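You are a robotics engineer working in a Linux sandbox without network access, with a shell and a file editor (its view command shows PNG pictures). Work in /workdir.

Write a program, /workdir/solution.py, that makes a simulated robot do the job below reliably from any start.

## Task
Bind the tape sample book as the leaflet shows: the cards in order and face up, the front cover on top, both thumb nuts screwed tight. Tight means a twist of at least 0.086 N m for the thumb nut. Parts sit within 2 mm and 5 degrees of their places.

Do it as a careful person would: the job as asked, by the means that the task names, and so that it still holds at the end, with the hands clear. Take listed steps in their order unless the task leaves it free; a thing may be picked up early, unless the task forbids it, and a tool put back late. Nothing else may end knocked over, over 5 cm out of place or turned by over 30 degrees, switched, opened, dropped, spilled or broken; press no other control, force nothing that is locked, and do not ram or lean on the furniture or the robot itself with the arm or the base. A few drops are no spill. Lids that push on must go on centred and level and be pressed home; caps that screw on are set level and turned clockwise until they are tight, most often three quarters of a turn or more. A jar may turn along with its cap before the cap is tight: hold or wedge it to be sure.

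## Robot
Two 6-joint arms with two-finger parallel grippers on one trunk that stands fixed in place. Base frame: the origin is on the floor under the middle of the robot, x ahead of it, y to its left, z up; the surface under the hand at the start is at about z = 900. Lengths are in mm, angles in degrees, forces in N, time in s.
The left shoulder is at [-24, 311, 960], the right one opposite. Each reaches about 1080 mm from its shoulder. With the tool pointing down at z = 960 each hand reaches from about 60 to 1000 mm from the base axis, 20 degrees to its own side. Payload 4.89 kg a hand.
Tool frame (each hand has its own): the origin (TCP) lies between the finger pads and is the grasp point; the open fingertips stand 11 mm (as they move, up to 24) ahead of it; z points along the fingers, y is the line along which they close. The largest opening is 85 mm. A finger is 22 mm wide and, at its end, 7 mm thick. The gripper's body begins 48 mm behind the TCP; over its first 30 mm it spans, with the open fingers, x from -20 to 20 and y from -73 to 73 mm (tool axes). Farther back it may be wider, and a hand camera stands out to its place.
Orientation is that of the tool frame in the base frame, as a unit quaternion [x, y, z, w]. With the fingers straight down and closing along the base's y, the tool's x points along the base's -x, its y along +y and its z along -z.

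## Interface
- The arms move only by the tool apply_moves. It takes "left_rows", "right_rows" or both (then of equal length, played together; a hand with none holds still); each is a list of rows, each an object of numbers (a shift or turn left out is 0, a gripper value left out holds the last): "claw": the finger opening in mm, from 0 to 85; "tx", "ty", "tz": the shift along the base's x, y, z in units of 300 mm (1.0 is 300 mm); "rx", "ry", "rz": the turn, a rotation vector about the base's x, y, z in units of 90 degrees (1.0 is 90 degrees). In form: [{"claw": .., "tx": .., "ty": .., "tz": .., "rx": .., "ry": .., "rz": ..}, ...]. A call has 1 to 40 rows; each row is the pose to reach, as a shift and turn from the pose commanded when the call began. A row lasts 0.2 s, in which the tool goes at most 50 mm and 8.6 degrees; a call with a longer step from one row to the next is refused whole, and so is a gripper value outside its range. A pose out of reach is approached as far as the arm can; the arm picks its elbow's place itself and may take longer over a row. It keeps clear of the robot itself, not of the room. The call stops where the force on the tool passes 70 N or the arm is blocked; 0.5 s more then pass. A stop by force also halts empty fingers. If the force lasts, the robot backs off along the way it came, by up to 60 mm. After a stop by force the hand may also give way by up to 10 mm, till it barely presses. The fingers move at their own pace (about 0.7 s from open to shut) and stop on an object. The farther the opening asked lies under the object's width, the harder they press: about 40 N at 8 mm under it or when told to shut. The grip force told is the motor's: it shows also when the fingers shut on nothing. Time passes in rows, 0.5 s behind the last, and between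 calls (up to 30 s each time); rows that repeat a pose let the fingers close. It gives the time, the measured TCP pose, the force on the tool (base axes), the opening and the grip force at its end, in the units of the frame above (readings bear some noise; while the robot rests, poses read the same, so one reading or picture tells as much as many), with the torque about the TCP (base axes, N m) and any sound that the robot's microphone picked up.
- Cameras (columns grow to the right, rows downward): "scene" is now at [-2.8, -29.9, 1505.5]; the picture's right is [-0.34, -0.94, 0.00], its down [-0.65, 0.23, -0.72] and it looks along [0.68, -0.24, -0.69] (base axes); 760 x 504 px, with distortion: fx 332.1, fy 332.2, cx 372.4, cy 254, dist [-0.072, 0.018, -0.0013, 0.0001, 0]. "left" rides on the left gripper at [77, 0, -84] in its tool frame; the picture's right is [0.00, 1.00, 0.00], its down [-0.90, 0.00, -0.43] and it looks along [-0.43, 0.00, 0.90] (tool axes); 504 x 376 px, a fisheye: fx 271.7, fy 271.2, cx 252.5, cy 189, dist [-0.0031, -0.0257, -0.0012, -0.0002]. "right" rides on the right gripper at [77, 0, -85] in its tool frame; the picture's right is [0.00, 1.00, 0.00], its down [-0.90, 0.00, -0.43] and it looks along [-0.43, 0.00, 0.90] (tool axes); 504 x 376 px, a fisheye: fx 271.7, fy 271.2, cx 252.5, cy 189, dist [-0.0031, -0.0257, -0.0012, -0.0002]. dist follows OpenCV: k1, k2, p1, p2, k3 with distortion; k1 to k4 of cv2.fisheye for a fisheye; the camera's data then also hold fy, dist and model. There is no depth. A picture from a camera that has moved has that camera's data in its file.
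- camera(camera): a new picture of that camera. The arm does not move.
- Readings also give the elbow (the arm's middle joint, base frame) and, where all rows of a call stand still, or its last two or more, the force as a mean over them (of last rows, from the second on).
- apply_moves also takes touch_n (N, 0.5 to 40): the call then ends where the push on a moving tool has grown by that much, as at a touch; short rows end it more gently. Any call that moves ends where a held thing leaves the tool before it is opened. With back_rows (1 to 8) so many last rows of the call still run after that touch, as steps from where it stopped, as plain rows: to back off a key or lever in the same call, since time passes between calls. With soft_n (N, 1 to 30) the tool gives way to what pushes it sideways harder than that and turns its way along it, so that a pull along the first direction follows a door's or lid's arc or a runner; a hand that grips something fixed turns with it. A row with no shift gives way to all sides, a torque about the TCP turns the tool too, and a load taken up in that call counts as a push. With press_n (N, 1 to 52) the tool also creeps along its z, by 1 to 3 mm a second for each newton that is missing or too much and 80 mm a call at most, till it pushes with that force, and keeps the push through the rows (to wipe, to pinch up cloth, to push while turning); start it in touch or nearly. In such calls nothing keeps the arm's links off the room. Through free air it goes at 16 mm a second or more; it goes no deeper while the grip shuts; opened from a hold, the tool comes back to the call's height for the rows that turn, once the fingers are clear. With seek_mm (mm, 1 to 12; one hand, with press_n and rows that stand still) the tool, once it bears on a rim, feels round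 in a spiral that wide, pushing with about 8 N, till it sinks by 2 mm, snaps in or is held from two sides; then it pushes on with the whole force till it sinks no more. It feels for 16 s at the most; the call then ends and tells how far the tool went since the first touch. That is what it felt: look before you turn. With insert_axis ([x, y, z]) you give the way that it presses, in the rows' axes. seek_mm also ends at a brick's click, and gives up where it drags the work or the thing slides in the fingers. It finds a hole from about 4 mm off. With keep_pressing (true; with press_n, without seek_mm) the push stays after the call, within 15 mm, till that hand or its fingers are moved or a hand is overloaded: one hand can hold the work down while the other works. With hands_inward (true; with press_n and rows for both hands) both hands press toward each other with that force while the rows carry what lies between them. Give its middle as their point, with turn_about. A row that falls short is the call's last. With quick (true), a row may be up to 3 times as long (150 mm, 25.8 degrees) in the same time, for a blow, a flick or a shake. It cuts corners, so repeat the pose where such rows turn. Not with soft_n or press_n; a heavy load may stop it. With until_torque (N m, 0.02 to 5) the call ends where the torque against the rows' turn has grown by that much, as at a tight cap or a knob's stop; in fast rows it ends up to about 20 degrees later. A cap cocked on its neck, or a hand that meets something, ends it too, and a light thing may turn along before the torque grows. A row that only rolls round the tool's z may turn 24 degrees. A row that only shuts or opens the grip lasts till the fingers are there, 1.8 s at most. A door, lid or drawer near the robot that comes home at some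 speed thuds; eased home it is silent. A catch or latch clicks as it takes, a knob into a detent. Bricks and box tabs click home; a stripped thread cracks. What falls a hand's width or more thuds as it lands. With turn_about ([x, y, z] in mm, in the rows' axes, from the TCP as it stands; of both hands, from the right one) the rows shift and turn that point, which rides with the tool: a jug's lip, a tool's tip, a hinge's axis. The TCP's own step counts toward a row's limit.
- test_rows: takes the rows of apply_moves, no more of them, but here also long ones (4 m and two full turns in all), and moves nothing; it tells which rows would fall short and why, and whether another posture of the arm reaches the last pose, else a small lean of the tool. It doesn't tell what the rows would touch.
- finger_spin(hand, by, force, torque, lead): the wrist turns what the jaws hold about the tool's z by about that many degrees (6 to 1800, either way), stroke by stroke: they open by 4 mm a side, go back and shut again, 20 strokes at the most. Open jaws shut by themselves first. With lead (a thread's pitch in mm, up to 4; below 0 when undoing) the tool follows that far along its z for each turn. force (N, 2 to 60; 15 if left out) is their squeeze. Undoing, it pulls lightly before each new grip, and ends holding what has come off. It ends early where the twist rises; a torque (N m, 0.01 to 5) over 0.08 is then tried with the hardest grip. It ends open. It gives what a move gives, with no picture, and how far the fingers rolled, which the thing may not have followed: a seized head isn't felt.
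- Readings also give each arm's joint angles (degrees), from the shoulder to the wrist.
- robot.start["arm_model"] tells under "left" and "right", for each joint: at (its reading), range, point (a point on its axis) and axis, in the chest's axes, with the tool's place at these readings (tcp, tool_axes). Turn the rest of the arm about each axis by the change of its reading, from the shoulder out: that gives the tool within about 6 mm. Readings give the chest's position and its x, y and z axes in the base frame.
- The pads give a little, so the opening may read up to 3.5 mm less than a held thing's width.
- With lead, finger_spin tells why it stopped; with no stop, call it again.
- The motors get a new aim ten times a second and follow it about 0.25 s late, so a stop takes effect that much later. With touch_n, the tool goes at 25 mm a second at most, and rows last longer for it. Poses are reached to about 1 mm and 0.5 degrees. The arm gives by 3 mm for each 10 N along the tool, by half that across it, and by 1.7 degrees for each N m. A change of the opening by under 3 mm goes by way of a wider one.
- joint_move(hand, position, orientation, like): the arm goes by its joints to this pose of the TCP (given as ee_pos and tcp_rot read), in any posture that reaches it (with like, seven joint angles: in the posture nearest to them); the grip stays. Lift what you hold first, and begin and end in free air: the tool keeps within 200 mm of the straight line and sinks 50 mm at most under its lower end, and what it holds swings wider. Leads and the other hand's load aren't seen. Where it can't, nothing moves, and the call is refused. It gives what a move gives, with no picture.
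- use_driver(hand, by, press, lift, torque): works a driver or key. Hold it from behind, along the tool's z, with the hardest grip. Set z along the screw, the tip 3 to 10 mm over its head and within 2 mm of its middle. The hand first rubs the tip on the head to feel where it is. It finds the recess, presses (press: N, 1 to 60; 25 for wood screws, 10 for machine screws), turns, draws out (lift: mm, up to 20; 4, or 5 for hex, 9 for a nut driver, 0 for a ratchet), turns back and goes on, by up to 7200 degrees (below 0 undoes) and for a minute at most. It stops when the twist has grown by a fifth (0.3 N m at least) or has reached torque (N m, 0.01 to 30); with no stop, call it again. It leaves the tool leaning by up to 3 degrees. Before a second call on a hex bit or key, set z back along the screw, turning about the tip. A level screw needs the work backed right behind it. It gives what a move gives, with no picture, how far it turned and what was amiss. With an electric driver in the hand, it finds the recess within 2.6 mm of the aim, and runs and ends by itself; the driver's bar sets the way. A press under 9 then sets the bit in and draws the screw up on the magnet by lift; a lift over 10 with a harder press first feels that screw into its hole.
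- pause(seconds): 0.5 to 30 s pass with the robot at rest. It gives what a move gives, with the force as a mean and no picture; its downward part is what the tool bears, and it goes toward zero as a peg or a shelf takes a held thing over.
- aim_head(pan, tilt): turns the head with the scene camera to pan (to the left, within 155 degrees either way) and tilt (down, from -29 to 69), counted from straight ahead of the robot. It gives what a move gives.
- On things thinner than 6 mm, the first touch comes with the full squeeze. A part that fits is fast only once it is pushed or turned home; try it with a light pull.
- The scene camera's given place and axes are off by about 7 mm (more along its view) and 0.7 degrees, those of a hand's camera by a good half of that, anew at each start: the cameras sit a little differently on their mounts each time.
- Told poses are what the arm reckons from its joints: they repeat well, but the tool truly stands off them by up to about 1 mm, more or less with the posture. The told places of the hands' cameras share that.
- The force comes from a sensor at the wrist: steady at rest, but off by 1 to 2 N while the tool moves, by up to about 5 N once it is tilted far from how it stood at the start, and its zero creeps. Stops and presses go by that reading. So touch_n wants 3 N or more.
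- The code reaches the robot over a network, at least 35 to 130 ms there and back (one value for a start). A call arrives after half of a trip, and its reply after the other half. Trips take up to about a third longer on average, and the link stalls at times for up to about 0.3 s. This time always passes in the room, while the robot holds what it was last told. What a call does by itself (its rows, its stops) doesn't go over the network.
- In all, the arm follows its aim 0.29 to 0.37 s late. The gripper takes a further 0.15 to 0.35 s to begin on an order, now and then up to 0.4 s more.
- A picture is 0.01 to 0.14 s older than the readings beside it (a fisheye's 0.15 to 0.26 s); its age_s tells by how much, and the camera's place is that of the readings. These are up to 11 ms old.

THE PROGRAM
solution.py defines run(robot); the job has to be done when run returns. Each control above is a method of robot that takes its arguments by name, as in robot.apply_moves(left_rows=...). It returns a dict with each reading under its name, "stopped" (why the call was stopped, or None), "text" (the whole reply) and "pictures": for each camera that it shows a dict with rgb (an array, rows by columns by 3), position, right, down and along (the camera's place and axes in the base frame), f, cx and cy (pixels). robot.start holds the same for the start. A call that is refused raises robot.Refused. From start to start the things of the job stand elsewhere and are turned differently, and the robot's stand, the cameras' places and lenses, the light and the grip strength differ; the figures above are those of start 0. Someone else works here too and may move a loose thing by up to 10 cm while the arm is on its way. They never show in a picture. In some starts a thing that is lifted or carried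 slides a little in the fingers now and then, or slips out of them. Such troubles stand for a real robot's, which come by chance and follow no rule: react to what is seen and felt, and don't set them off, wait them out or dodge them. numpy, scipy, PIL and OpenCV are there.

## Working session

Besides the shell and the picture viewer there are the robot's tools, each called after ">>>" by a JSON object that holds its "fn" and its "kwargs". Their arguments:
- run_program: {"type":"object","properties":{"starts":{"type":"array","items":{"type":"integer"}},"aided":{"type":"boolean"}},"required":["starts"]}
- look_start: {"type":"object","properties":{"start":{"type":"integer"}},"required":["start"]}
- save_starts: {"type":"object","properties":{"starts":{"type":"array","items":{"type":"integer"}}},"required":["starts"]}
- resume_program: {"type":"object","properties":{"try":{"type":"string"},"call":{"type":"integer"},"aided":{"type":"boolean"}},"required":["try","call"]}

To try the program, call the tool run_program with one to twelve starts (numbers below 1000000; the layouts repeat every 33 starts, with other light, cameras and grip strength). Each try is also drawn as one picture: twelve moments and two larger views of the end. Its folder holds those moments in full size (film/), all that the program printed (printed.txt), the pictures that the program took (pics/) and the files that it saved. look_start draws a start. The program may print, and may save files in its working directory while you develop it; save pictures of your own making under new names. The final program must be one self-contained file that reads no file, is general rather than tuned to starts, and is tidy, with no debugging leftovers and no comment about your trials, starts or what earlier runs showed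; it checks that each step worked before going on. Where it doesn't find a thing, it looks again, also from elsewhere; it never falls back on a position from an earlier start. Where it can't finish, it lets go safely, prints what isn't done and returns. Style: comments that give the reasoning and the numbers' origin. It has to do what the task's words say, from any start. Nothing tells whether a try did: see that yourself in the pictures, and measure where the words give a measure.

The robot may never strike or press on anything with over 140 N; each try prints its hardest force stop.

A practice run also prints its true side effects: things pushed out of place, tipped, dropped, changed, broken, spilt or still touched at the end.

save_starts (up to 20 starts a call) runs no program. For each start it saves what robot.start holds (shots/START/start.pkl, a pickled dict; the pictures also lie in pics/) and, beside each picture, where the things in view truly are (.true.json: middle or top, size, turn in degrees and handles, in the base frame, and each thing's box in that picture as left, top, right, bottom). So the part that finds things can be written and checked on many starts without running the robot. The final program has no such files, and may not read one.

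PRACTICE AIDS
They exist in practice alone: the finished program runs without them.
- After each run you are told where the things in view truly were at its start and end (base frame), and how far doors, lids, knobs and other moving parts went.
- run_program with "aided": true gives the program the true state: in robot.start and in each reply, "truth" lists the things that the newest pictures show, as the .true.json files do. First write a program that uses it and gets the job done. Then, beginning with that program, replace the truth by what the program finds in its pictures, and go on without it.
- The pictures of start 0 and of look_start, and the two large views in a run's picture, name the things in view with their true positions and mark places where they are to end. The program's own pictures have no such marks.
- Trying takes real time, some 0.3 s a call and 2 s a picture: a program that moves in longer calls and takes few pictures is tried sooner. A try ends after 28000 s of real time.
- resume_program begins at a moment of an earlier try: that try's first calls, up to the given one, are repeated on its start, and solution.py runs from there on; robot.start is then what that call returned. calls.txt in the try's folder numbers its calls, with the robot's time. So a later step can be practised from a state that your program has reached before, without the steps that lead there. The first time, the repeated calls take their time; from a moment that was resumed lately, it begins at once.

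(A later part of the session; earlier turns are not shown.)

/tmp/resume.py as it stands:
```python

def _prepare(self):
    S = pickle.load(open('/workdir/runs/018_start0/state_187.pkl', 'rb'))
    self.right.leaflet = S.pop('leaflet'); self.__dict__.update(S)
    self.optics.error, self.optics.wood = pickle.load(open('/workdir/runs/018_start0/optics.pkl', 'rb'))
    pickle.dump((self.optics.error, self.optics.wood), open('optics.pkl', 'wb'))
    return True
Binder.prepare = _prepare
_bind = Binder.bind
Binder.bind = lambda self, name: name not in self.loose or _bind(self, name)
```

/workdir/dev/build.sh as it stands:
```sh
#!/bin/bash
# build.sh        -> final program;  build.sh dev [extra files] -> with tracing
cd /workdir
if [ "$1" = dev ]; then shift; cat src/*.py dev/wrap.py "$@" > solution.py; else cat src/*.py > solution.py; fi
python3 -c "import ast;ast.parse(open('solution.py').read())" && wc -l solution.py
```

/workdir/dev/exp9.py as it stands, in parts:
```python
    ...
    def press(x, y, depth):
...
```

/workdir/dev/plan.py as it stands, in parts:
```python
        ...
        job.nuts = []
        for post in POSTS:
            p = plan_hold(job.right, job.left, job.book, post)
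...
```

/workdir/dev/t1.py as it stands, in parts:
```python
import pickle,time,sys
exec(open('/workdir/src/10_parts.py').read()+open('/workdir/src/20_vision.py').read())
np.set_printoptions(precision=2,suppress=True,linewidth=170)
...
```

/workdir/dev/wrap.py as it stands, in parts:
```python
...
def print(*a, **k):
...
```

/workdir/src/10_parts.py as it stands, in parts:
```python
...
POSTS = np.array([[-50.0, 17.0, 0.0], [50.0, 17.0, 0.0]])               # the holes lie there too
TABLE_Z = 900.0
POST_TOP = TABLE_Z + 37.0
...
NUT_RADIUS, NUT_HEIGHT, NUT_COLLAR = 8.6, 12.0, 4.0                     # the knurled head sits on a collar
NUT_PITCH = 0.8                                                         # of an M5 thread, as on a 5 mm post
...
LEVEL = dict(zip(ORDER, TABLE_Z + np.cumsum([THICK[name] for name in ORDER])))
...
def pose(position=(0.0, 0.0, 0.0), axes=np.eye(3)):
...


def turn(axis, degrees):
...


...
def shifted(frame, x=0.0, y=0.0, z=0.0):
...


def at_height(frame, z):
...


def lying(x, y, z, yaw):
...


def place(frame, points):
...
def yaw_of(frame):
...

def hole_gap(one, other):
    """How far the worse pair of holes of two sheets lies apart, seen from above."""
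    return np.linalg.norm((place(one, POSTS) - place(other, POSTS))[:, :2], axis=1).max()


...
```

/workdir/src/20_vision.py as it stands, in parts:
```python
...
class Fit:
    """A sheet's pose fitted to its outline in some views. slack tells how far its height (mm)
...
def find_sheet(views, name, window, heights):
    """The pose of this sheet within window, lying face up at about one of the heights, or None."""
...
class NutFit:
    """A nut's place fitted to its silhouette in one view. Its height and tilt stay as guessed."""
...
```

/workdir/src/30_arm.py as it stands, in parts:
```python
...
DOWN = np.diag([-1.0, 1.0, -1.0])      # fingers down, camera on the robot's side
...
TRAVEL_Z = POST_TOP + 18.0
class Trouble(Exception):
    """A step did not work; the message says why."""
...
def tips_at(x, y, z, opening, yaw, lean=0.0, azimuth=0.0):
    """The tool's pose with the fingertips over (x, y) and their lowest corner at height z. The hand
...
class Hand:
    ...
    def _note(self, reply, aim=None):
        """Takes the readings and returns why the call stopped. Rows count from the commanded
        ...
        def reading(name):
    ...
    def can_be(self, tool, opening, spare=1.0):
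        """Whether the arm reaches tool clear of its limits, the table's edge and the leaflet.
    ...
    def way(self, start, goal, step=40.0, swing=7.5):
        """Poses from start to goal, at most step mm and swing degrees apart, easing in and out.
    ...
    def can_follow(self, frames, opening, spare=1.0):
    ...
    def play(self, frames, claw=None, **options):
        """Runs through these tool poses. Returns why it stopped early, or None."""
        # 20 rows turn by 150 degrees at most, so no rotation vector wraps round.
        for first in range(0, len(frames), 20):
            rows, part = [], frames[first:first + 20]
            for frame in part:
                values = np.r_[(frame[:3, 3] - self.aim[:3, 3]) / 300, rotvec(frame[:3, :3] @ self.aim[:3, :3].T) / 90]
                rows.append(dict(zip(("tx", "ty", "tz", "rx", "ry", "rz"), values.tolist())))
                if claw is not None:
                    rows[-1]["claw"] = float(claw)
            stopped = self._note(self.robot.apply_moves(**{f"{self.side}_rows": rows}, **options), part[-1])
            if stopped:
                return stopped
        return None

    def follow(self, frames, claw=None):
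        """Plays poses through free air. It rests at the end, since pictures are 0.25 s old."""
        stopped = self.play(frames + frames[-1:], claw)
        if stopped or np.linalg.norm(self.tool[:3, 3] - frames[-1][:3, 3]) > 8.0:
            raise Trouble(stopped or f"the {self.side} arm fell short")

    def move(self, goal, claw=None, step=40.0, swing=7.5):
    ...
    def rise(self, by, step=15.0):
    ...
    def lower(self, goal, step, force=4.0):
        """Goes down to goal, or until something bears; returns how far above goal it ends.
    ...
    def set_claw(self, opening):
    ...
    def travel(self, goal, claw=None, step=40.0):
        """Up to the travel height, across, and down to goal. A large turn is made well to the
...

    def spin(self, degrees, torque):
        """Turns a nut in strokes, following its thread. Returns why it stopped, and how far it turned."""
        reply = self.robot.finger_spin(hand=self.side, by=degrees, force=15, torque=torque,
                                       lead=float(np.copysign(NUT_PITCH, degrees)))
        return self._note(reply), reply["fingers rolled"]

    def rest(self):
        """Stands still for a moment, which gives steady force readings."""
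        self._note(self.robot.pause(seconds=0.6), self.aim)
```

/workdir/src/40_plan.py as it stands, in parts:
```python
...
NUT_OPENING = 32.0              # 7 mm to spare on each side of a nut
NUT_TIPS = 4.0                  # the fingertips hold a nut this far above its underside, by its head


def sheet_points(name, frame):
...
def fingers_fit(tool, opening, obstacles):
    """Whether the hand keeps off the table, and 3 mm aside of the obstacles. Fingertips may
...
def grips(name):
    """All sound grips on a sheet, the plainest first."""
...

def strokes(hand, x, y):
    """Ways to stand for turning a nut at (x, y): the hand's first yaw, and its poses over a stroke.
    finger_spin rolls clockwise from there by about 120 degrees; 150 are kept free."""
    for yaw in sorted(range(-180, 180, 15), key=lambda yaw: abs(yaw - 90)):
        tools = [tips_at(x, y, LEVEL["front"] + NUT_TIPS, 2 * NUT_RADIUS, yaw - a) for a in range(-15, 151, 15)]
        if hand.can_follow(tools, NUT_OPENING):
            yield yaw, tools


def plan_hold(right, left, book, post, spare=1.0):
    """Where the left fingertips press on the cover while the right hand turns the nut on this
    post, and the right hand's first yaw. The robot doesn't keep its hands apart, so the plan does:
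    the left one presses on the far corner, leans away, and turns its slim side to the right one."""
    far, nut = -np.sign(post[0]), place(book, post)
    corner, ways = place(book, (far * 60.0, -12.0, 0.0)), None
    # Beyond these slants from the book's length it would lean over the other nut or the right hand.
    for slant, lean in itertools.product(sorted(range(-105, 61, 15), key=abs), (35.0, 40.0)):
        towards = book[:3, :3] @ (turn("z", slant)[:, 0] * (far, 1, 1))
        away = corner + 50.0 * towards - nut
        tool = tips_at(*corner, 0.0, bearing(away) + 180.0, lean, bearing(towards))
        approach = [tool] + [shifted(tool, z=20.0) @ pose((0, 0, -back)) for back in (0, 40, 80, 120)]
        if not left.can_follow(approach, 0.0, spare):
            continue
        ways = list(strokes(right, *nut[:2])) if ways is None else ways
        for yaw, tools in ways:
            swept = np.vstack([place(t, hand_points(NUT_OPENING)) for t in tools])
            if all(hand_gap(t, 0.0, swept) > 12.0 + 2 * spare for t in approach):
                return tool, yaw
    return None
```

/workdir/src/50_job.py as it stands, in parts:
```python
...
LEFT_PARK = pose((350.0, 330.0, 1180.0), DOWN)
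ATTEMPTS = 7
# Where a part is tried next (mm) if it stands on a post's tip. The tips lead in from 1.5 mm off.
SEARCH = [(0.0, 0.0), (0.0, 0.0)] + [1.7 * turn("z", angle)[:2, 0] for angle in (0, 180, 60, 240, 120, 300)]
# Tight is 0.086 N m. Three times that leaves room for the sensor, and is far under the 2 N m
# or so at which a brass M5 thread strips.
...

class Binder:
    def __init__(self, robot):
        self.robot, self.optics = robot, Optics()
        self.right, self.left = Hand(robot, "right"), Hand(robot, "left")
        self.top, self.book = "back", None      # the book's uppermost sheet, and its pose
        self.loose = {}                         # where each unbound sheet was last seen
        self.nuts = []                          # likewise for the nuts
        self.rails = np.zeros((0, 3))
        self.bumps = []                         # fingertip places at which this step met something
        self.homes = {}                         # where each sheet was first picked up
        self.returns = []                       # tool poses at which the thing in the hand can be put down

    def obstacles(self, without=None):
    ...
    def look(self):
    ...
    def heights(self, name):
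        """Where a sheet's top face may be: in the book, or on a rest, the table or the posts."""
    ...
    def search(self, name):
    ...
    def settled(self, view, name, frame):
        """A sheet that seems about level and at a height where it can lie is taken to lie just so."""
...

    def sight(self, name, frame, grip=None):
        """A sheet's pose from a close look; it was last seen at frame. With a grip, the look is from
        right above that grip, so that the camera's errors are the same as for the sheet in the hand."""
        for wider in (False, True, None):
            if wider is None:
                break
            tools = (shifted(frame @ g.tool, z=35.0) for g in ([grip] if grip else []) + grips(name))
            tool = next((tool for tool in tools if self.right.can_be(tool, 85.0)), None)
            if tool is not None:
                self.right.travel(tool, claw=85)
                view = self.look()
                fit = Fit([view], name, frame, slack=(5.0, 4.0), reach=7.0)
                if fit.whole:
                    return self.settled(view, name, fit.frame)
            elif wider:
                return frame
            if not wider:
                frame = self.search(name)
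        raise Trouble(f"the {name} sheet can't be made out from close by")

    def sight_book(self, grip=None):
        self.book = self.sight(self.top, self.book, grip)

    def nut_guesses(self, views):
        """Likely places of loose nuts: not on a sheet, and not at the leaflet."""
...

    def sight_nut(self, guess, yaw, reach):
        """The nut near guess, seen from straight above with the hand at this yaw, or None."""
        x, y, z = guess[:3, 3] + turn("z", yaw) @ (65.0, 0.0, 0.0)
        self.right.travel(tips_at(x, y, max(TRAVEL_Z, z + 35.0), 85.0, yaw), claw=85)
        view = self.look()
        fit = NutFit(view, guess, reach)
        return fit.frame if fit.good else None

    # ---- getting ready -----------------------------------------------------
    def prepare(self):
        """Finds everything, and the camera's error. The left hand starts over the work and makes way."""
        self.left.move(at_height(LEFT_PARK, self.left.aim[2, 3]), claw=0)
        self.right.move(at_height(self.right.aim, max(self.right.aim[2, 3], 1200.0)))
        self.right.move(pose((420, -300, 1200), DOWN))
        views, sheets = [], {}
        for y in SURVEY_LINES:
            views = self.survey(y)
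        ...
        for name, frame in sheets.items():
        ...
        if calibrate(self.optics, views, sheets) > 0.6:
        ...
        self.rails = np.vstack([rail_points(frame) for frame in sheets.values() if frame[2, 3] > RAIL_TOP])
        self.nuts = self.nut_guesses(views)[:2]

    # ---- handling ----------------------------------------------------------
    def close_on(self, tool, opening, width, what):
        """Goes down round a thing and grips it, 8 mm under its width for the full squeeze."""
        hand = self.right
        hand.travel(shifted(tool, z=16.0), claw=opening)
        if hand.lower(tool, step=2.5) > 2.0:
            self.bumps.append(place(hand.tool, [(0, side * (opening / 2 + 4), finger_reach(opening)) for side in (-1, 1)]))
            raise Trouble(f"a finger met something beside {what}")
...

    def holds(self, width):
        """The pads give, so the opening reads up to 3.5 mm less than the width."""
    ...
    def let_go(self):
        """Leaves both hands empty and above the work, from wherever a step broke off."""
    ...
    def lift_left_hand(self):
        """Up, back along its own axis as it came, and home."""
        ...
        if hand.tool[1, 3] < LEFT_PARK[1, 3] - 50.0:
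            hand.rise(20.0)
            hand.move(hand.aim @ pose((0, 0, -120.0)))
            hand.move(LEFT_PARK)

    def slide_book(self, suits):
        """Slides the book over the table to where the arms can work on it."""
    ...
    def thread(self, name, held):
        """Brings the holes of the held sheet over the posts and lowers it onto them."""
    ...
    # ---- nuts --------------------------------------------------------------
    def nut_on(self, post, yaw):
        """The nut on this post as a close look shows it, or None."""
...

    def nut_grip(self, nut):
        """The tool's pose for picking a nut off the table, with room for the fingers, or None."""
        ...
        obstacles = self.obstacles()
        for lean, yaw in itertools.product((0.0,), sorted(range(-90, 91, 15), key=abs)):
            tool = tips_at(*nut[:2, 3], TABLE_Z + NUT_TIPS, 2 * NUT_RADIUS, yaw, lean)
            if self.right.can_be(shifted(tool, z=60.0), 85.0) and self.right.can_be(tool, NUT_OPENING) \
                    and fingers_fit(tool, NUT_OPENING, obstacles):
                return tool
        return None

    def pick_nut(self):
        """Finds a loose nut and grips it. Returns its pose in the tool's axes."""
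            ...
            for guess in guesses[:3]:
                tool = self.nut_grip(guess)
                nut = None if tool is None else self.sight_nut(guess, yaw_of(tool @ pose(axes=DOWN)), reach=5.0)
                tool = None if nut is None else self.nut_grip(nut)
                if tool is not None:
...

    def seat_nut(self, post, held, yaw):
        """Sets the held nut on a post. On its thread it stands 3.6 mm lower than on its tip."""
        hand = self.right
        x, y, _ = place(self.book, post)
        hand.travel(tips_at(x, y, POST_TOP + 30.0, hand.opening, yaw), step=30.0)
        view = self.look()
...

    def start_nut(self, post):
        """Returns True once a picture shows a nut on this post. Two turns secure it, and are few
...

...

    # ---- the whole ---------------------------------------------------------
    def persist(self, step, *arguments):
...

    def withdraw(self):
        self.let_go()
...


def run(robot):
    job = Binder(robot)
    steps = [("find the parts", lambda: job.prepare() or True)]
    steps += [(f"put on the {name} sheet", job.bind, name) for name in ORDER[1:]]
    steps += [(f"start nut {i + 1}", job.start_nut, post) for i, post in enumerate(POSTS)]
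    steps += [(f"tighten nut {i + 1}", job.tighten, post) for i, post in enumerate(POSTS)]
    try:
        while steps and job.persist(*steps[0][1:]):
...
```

```bash
cd /workdir; grep "NutFit" runs/019_start0/log.txt | head -14 | cut -c1-100; python3 - <<'E'
p='src/50_job.py'; s=open(p).read()
def sub(a,b):
    global s
    assert s.count(a)==1,(s.count(a),a)
    s=s.replace(a,b)
def between(a,b,new):
    global s
    i=s.index(a); j=s.index(b,i); s=s[:i]+new+s[j:]
between('# Tight is 0.086','class Binder','''# Tight is 0.086 N m. About twice that leaves room for the sensor's 0.02 N m of noise, and is far
# under the 2 N m or so at which a brass M5 thread strips.
TWIST = 0.18
# A nut has 4.8 mm or six turns to go. Five are made with the book lying free: only when the
# nut meets the cover would the book turn along.
FREE_TURNS = 1800.0


''')
sub('''        self.returns = []                       # tool poses at which the thing in the hand can be put down
''','''        self.held_width = 0.0                   # of the thing in the hand, ...
        self.returns = []                       # ... and the tool poses at which it can be put down
        self.turned = [0.0, 0.0]                # how far the nut on each post has been turned
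''')
between('    def sight(self, name','    def sight_book','''    def close_look(self, name, frame, grip):
        """A sheet's pose from close above frame, or None if it isn't there. The look is from over the
        grip if there is one, so that the camera errs just as it does for the sheet in the hand."""
        tools = (shifted(frame @ g.tool, z=35.0) for g in ([grip] if grip else []) + grips(name))
        tool = next((tool for tool in tools if self.right.can_be(tool, 85.0)), None)
        if tool is None:
            return None
        self.right.travel(tool, claw=85)
        view = self.look()
        fit = Fit([view], name, frame, slack=(5.0, 4.0), reach=7.0)
        frame = fit.frame if fit.whole else find_sheet([view], name, around(frame, 50.0), self.heights(name))
        return None if frame is None else self.settled(view, name, frame)

    def sight(self, name, frame, grip=None):
        """Where a sheet is now; it was last seen at frame, but may have been moved since."""
        seen = self.close_look(name, frame, grip)
        if seen is None:
            frame = self.search(name)
            seen = self.close_look(name, frame, grip)
        return frame if seen is None else seen

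''')
between('    def sight_nut','    # ---- getting ready','''    def sight_nut(self, guess, reach):
        """The nut near guess as seen from straight above, or None. The camera is 77 mm off the TCP."""
        x, y, z = guess[:3, 3]
        tools = (shifted(tips_at(x, y, max(TRAVEL_Z, z + 35.0), 85.0, yaw), *turn("z", yaw)[:2, 0] * 65.0)
                 for yaw in (0, 45, -45, 90, -90, 135, -135))
        tool = next((tool for tool in tools if self.right.can_be(tool, 85.0)), None)
        if tool is None:
            return None
        self.right.travel(tool, claw=85)
        fit = NutFit(self.look(), guess, reach)
        return fit.frame if fit.good else None

''')
sub('''        self.nuts = self.nut_guesses(views)[:2]

''','''        self.nuts = self.nut_guesses(views)[:2]
        return True

''')
sub('''        hand = self.right
        self.lift_left_hand()
''','''        hand = self.right
        hand.rest()
        self.lift_left_hand()
''')
sub('''            hand.rise(20.0)
''','''            hand.rise(20.0 + hand.tool[2, 3] - hand.aim[2, 3])
''')
between('    def nut_on(self','    def nut_grip','''    def nut_on(self, post):
        """The nut on this post as a close look shows it, or None."""
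        guess = at_height(self.book @ pose(POSTS[post]), LEVEL["front"] + 1.5)
        nut = self.sight_nut(guess, reach=3.0)
        return nut if nut is not None and np.linalg.norm(nut[:2, 3] - guess[:2, 3]) < 3.5 else None

''')
sub('''        for lean, yaw in itertools.product((0.0,), sorted(range(-90, 91, 15), key=abs)):
            tool = tips_at(*nut[:2, 3], TABLE_Z + NUT_TIPS, 2 * NUT_RADIUS, yaw, lean)
            if self.right.can_be(shifted(tool, z=60.0), 85.0) and self.right.can_be(tool, NUT_OPENING) \\
                    and fingers_fit(tool, NUT_OPENING, obstacles):
''','''        for yaw in sorted(range(-90, 91, 15), key=abs):
            tool = tips_at(*nut[:2, 3], TABLE_Z + NUT_TIPS, 2 * NUT_RADIUS, yaw)
            if self.right.can_follow([tool, shifted(tool, z=60.0)], NUT_OPENING) and fingers_fit(tool, NUT_OPENING, obstacles):
''')
sub('''                tool = self.nut_grip(guess)
                nut = None if tool is None else self.sight_nut(guess, yaw_of(tool @ pose(axes=DOWN)), reach=5.0)
''','''                nut = self.sight_nut(guess, reach=5.0)
''')
sub('''        x, y, _ = place(self.book, post)
        hand.travel(tips_at(x, y, POST_TOP + 30.0''','''        x, y, _ = place(self.book, POSTS[post])
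        hand.travel(tips_at(x, y, POST_TOP + 30.0''')
between('    def start_nut','    # ---- the whole','''    def straddle(self, nut, yaw):
        """Brings the open fingers down round a nut on its post. Returns the tool's pose."""
        hand = self.right
        tool = tips_at(*nut[:2, 3], nut[2, 3] + NUT_TIPS - 1.0, 2 * NUT_RADIUS, yaw)
        hand.travel(shifted(tool, z=18.0), claw=NUT_OPENING)
        if hand.lower(tool, step=2.5) > 2.0:
            raise Trouble("a finger met something beside the nut")
        return tool

    def start_nut(self, post):
        """Returns True once a picture shows a nut on this post that has had its free turns."""
        hand = self.right
        self.sight_book()
        nut = self.nut_on(post)
        if nut is not None and self.turned[post] >= FREE_TURNS:
            return True
        yaw, _ = next(strokes(hand, self.book, post, FREE_STROKE), (None, None))
        if yaw is None:
            self.slide_book(lambda book: any(strokes(hand, book, post, FREE_STROKE)))
            return False
        if nut is None:
            self.turned[post] = 0.0
            self.seat_nut(post, self.pick_nut(), yaw)
            self.returns = []
        else:
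            self.straddle(shifted(nut, z=1.5), yaw)
        # Counted beforehand, so that a call that breaks off can't lead to too many turns.
        self.turned[post] += FREE_TURNS / 2
        hand.spin(FREE_TURNS / 2, TWIST)
        return False

    def hold_book(self, tool):
        """Presses the left fingertips on the cover. The arm gives 1 mm for about 1.8 N; with 18 N
        the book's friction on the table alone bears well over TWIST."""
        hand = self.left
        above = shifted(tool, z=20.0)
        hand.move(above @ pose((0, 0, -120.0)), claw=0.0)
        hand.move(above, step=25.0)
        hand.move(shifted(tool, z=7.0), step=8.0)
        free = hand.force[2]
        if not 1.5 < hand.lower(shifted(tool, z=-5.0), step=1.0) < 9.0:
            raise Trouble("the left hand doesn't feel the cover where it should be")
        hand.press(10.0)
        if hand.force[2] - free < 10.0:
            raise Trouble("the left hand doesn't bear on the cover")

    def measure_twist(self):
        """Grips the nut hard and turns it on by single degrees until the wrist reads TWIST. Returns the reading."""
        hand = self.right
        hand.rest()
        zero, tool = hand.moment[2], hand.aim
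        hand.set_claw(0.0)
        for degrees in range(1, 8):
            hand.play([tool @ lying(0, 0, 0, degrees)] * 2)
            if hand.moment[2] - zero > TWIST:
                break
        hand.rest()
        twist = hand.moment[2] - zero if self.holds(2 * NUT_RADIUS) else 0.0
        hand.set_claw(NUT_OPENING)
        return twist

    def tighten(self, post):
        """Returns True once the nut on this post has been measured to be tight."""
        hand = self.right
        self.sight_book()
        plan = plan_hold(hand, self.left, self.book, post)
        if plan is None:
            self.slide_book(lambda book: plan_hold(hand, self.left, book, post, spare=2.5) is not None)
            return False
        hold, yaw = plan
        nut = self.nut_on(post)
        if nut is None:
            raise Trouble("the nut isn't on its post")
        tool = self.straddle(nut, yaw)
        self.hold_book(hold)
        # One short stroke a call keeps the camera out of the left hand's way.
        for _ in range(8):
            stopped = hand.spin(HELD_STROKE, TWIST)
            hand.move(tool, claw=NUT_OPENING, swing=20.0)
            if stopped:
                break
        twist = self.measure_twist()
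        self.let_go()
        print(f"Nut {post + 1} bears a twist of {twist:.2f} N m.")
        return twist > 0.75 * TWIST

''')
between('        self.bumps = []\n        for _ in range(ATTEMPTS)','    def withdraw','''        self.bumps, upset = [], False
        for _ in range(ATTEMPTS):
            try:
                if upset:
                    self.let_go()
                upset = False
                if step(*arguments):
                    return True
            except (Trouble, self.robot.Refused) as trouble:
                print(f"Trouble: {trouble}")
                upset = True
        return False

''')
sub('[("find the parts", lambda: job.prepare() or True)]','[("find the parts", job.prepare)]')
sub('''    steps += [(f"start nut {i + 1}", job.start_nut, post) for i, post in enumerate(POSTS)]
    steps += [(f"tighten nut {i + 1}", job.tighten, post) for i, post in enumerate(POSTS)]
''','''    steps += [(f"screw on nut {post + 1}", job.start_nut, post) for post in (0, 1)]
    steps += [(f"tighten nut {post + 1}", job.tighten, post) for post in (0, 1)]
''')
sub("ATTEMPTS = 7","ATTEMPTS = 9")
open(p,'w').write(s)

p='src/40_plan.py'; s=open(p).read()
between('def strokes','def plan_hold','''def strokes(hand, book, post, stroke):
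    """Ways to stand for turning the nut on a post: the hand's first yaw, and its poses over a stroke.
    finger_spin rolls clockwise from there, and up to 15 degrees more where it tightens."""
    x, y, z = place(book, POSTS[post])
    for yaw in sorted(range(-180, 180, 15), key=lambda yaw: abs(yaw - 90)):
        tools = [tips_at(x, y, z + NUT_TIPS, 2 * NUT_RADIUS, yaw - a) for a in range(-15, stroke + 31, 15)]
        if hand.can_follow(tools, NUT_OPENING):
            yield yaw, tools


''')
sub("far, nut = -np.sign(post[0]), place(book, post)","far, nut = -np.sign(POSTS[post, 0]), place(book, POSTS[post])")
sub("list(strokes(right, *nut[:2]))","list(strokes(right, book, post, HELD_STROKE))")
sub('''by its head
''','''by its head
FREE_STROKE, HELD_STROKE = 180, 120     # degrees: finger_spin's full stroke, and one that is asked for singly
''')
open(p,'w').write(s)

p='src/30_arm.py'; s=open(p).read()
between('    def spin(self','    def rest','''    def press(self, depth):
        """Aims this much deeper than the surface that the tool touches; the arm's give makes the force."""
        goal = shifted(self.aim, z=-depth)
        if not self.play(self.way(self.aim, goal, step=2.5) + [goal]):
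            self.aim = goal

    def spin(self, degrees, torque):
        """Turns a nut clockwise, following its thread. Returns why it stopped early, or None."""
        return self._note(self.robot.finger_spin(hand=self.side, by=degrees, force=15, torque=torque, lead=NUT_PITCH))

''')
sub("frames[-1][:3, 3]) > 8.0:","frames[-1][:3, 3]) > 14.0:")
sub('''        # 20 rows turn by 150 degrees at most, so no rotation vector wraps round.
''','''        # 20 rows turn by 150 degrees at most, so no rotation vector wraps round.
''')
open(p,'w').write(s)
p='src/10_parts.py'; s=open(p).read()
sub('''def hole_gap(''','''def around(frame, reach):
    """The window (x from, x to, y from, y to) round a place."""
    x, y = frame[:2, 3]
    return x - reach, x + reach, y - reach, y + reach


def hole_gap(''')
open(p,'w').write(s)
E
sed -i 's/for post in POSTS:/for post in (0, 1):/' dev/plan.py; timeout 500 python3 -u dev/plan.py | grep -c "FAIL"; dev/build.sh dev; sed -n '/def prepare/,/return True/p' src/50_job.py | head -12
```

```text
      NutFit sight_nut [ 690.52 -287.3   931.5 ] share 0.00 False
      NutFit sight_nut [ 598.12 -206.5   900.  ] share 1.00 True
      NutFit seat_nut [ 690.48 -288.28  963.58] share 0.92 True
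      NutFit sight_nut [ 690.19 -286.85  931.5 ] share 1.00 True
      NutFit sight_nut [ 594.82 -268.36  931.5 ] share 0.12 False
      NutFit sight_nut [ 676.29 -137.47  900.  ] share 1.00 True
      NutFit seat_nut [ 590.64 -274.01  962.88] share 1.00 True
      NutFit sight_nut [ 592.41 -273.26  931.5 ] share 1.00 True
      NutFit sight_nut [ 691.09 -287.39  931.5 ] share 1.00 True
      NutFit sight_nut [ 690.91 -286.79  931.5 ] share 1.00 True
      NutFit sight_nut [ 689.64 -290.04  931.5 ] share 1.00 True
      NutFit sight_nut [ 663.4  -308.58  931.5 ] share 1.00 True
      NutFit sight_nut [ 572.95 -267.08  931.5 ] share 1.00 True
      NutFit sight_nut [ 572.34 -262.    931.5 ] share 1.00 True
0
1516 solution.py
    def prepare(self):
        """Finds everything, and the camera's error. The left hand starts over the work and makes way."""
        self.left.move(at_height(LEFT_PARK, self.left.aim[2, 3]), claw=0)
        self.right.move(at_height(self.right.aim, max(self.right.aim[2, 3], 1200.0)))
        self.right.move(pose((420, -300, 1200), DOWN))
        views, sheets = [], {}
        for y in SURVEY_LINES:
            views = self.survey(y)
            self.optics.wood = wood_hue(views)
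            self.right.leaflet = self.right.leaflet or find_leaflet(views, WORK_AREA)
            for name in ORDER:
                frame = find_sheet(views, name, WORK_AREA, self.heights(name)[:2])
```

```bash
cd /workdir; ls; ls dev src runs; wc -l src/*; cat dev/build.sh; cat dev/wrap.py; cat dev/mkresume.sh
```

```text
dev
lay.py
pics
runs
shots
solution.py
src
src_proto
start0
dev:
base.py
build.sh
c1.py
c2.py
cam.py
col.py
col2.py
col3.py
exp1.py
exp2.py
exp3.py
exp4.py
exp5.py
exp6.py
exp7.py
exp8.py
exp9.py
head.py
l1.py
lib.py
mkresume.sh
n1.py
n2.py
n3.py
n4.py
plan.py
st.py
st2.py
st3.py
t1.py
t2.py
wrap.py

runs:
002_start1
004_start0
005_start0
005_start24
005_start30
005_start7
006_start7
007_start7
008_start0
009_start0
010_start0
011_start0
012_start0
013_start0
014_start0
015_start0
016_start0
017_start0
018_start0
019_start0

src:
10_parts.py
20_vision.py
30_arm.py
40_plan.py
50_job.py
  114 src/10_parts.py
  442 src/20_vision.py
  227 src/30_arm.py
  146 src/40_plan.py
  514 src/50_job.py
 1443 total
#!/bin/bash
# build.sh        -> final program;  build.sh dev [extra files] -> with tracing
cd /workdir
if [ "$1" = dev ]; then shift; cat src/*.py dev/wrap.py "$@" > solution.py; else cat src/*.py > solution.py; fi
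python3 -c "import ast;ast.parse(open('solution.py').read())" && wc -l solution.py


# ======================= dev tracing (not part of the final program) =======================
import sys, pickle, time as _time
LOG = open('log.txt', 'w')
np.set_printoptions(precision=2, suppress=True, linewidth=200)
def log(*a): print(*a, file=LOG, flush=True)
def _who():
    f, names = sys._getframe(2), []
    while f:
        n = f.f_code.co_name
        if n not in ('play', 'follow', 'run', '_run', 'persist', '<lambda>', '__init__', 'call') and f.f_code.co_filename == _who.__code__.co_filename: names.append(n)
        f = f.f_back
    return '<'.join(names[:4])
def _truth(r):
    T = r.get('truth')
    return (T['things'] if isinstance(T, dict) else T) or []
class Spy:
    def __init__(self, robot):
        self.r, self.start, self.Refused, self.n = robot, robot.start, robot.Refused, 0
        self.seen, self.views, self.last = {}, [], robot.start
    def __getattr__(self, name):
        fn = getattr(self.r, name)
        def call(**kw):
            self.n += 1
            try: r = fn(**kw)
            except self.Refused as e:
                log(self.n, name, _who(), 'REFUSED', e); raise
            side = 'left' if 'left_rows' in kw else 'right'
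            if name == 'camera':
                p = r['pictures']['right']
                self.views.append(dict(n=self.n, p=self.last['right_ee_pos'], q=self.last['right_tcp_rot'], w=self.last['right_grip_width'], truth=_truth(r), pic={k: v for k, v in p.items() if k != 'rgb'}, who=_who()))
                pickle.dump(self.views, open('views.pkl', 'wb'))
                log(self.n, 'camera', _who(), len(self.views) - 1)
            else:
                self.last = r
                extra = [(k, r[k]) for k in r if 'sound' in k or 'heard' in k or k in ('fingers rolled', 'strokes')]
                log(self.n, 't%.0f' % r['time_s'], side[0].upper(), name[:5], _who(), r[side + '_ee_pos'], 'F', r[side + '_ft_force'], 'Mz', r[side + '_moment'][2], 'w', r[side + '_grip_width'],
                    'j', r[side + '_joint angles'][0], r[side + '_joint angles'][-1], 'STOP ' + r['stopped'][:100] if r['stopped'] else '', extra or '')
            for t in (t for t in _truth(r) if 'yaw' in t and 'tilt' in t):
                key = t['name'] if t['name'] not in ('thumb nut', 'card rest') else (t['name'], tuple(np.round(np.array(t['centre']) / 4)))
                v = np.r_[t['centre'], t['yaw'] if t['name'] != 'thumb nut' else 0, t['tilt']]
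                if name == 'camera' and (key not in self.seen or np.abs(wrap(v - self.seen[key])).max() > 2.5):
                    log('      TRUE', t['name'], t['centre'], t['yaw'], t['tilt']); self.seen[key] = v
            return r
        return call
def _trace(cls, text):
    init = cls.__init__
    def traced(self, *a, **k):
        init(self, *a, **k)
        who = sys._getframe(1).f_code.co_name
        if who not in ('find_sheet', 'calibrate', 'prepare'): log('     ', cls.__name__, who, text(self))
    cls.__init__ = traced
_trace(Fit, lambda f: '%s %s yaw %.2f tilt %.2f share %.2f %s' % (f.name, f.frame[:3, 3].round(2), yaw_of(f.frame), tilt_of(f.frame), f.share, f.sides))
_trace(NutFit, lambda f: '%s share %.2f %s' % (f.frame[:3, 3].round(2), f.share, f.good))
_calibrate = calibrate
def calibrate(o, v, s):
    m = _calibrate(o, v, s); log('   CAL', m, o.error, {n: f[2, 3] for n, f in s.items()}); pickle.dump((o.error, o.wood), open('optics.pkl', 'wb')); return m
_persist = Binder.persist
def _p(self, step, *a):
    log('STEP', getattr(step, '__name__', ''), *a); r = _persist(self, step, *a)
    pickle.dump({k: v for k, v in self.__dict__.items() if k in ('top', 'book', 'loose', 'nuts', 'rails', 'homes')} | dict(leaflet=self.right.leaflet), open('state_%d.pkl' % self.robot.n, 'wb'))
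    return r
Binder.persist = _p
_print = print
def print(*a, **k):
    _print(*a, **k)
    if 'file' not in k: _print('PRINT', *a, file=LOG, flush=True)
_run = run
def run(robot):
    try: _run(Spy(robot))
    except Exception:
        import traceback; t = traceback.format_exc(); log(t); _print('CRASH', t[-500:])
#!/bin/bash
# mkresume.sh RUN STATE_CALL [extra]: build a solution.py that goes on from the saved state
cat > /tmp/resume.py <<X

def _prepare(self):
    S = pickle.load(open('/workdir/runs/$1/state_$2.pkl', 'rb'))
    self.right.leaflet = S.pop('leaflet'); self.__dict__.update(S)
    self.optics.error, self.optics.wood = pickle.load(open('/workdir/runs/$1/optics.pkl', 'rb'))
    pickle.dump((self.optics.error, self.optics.wood), open('optics.pkl', 'wb'))
    return True
Binder.prepare = _prepare
_bind = Binder.bind
Binder.bind = lambda self, name: name not in self.loose or _bind(self, name)
X
shift; shift
/workdir/dev/build.sh dev /tmp/resume.py "$@"
```

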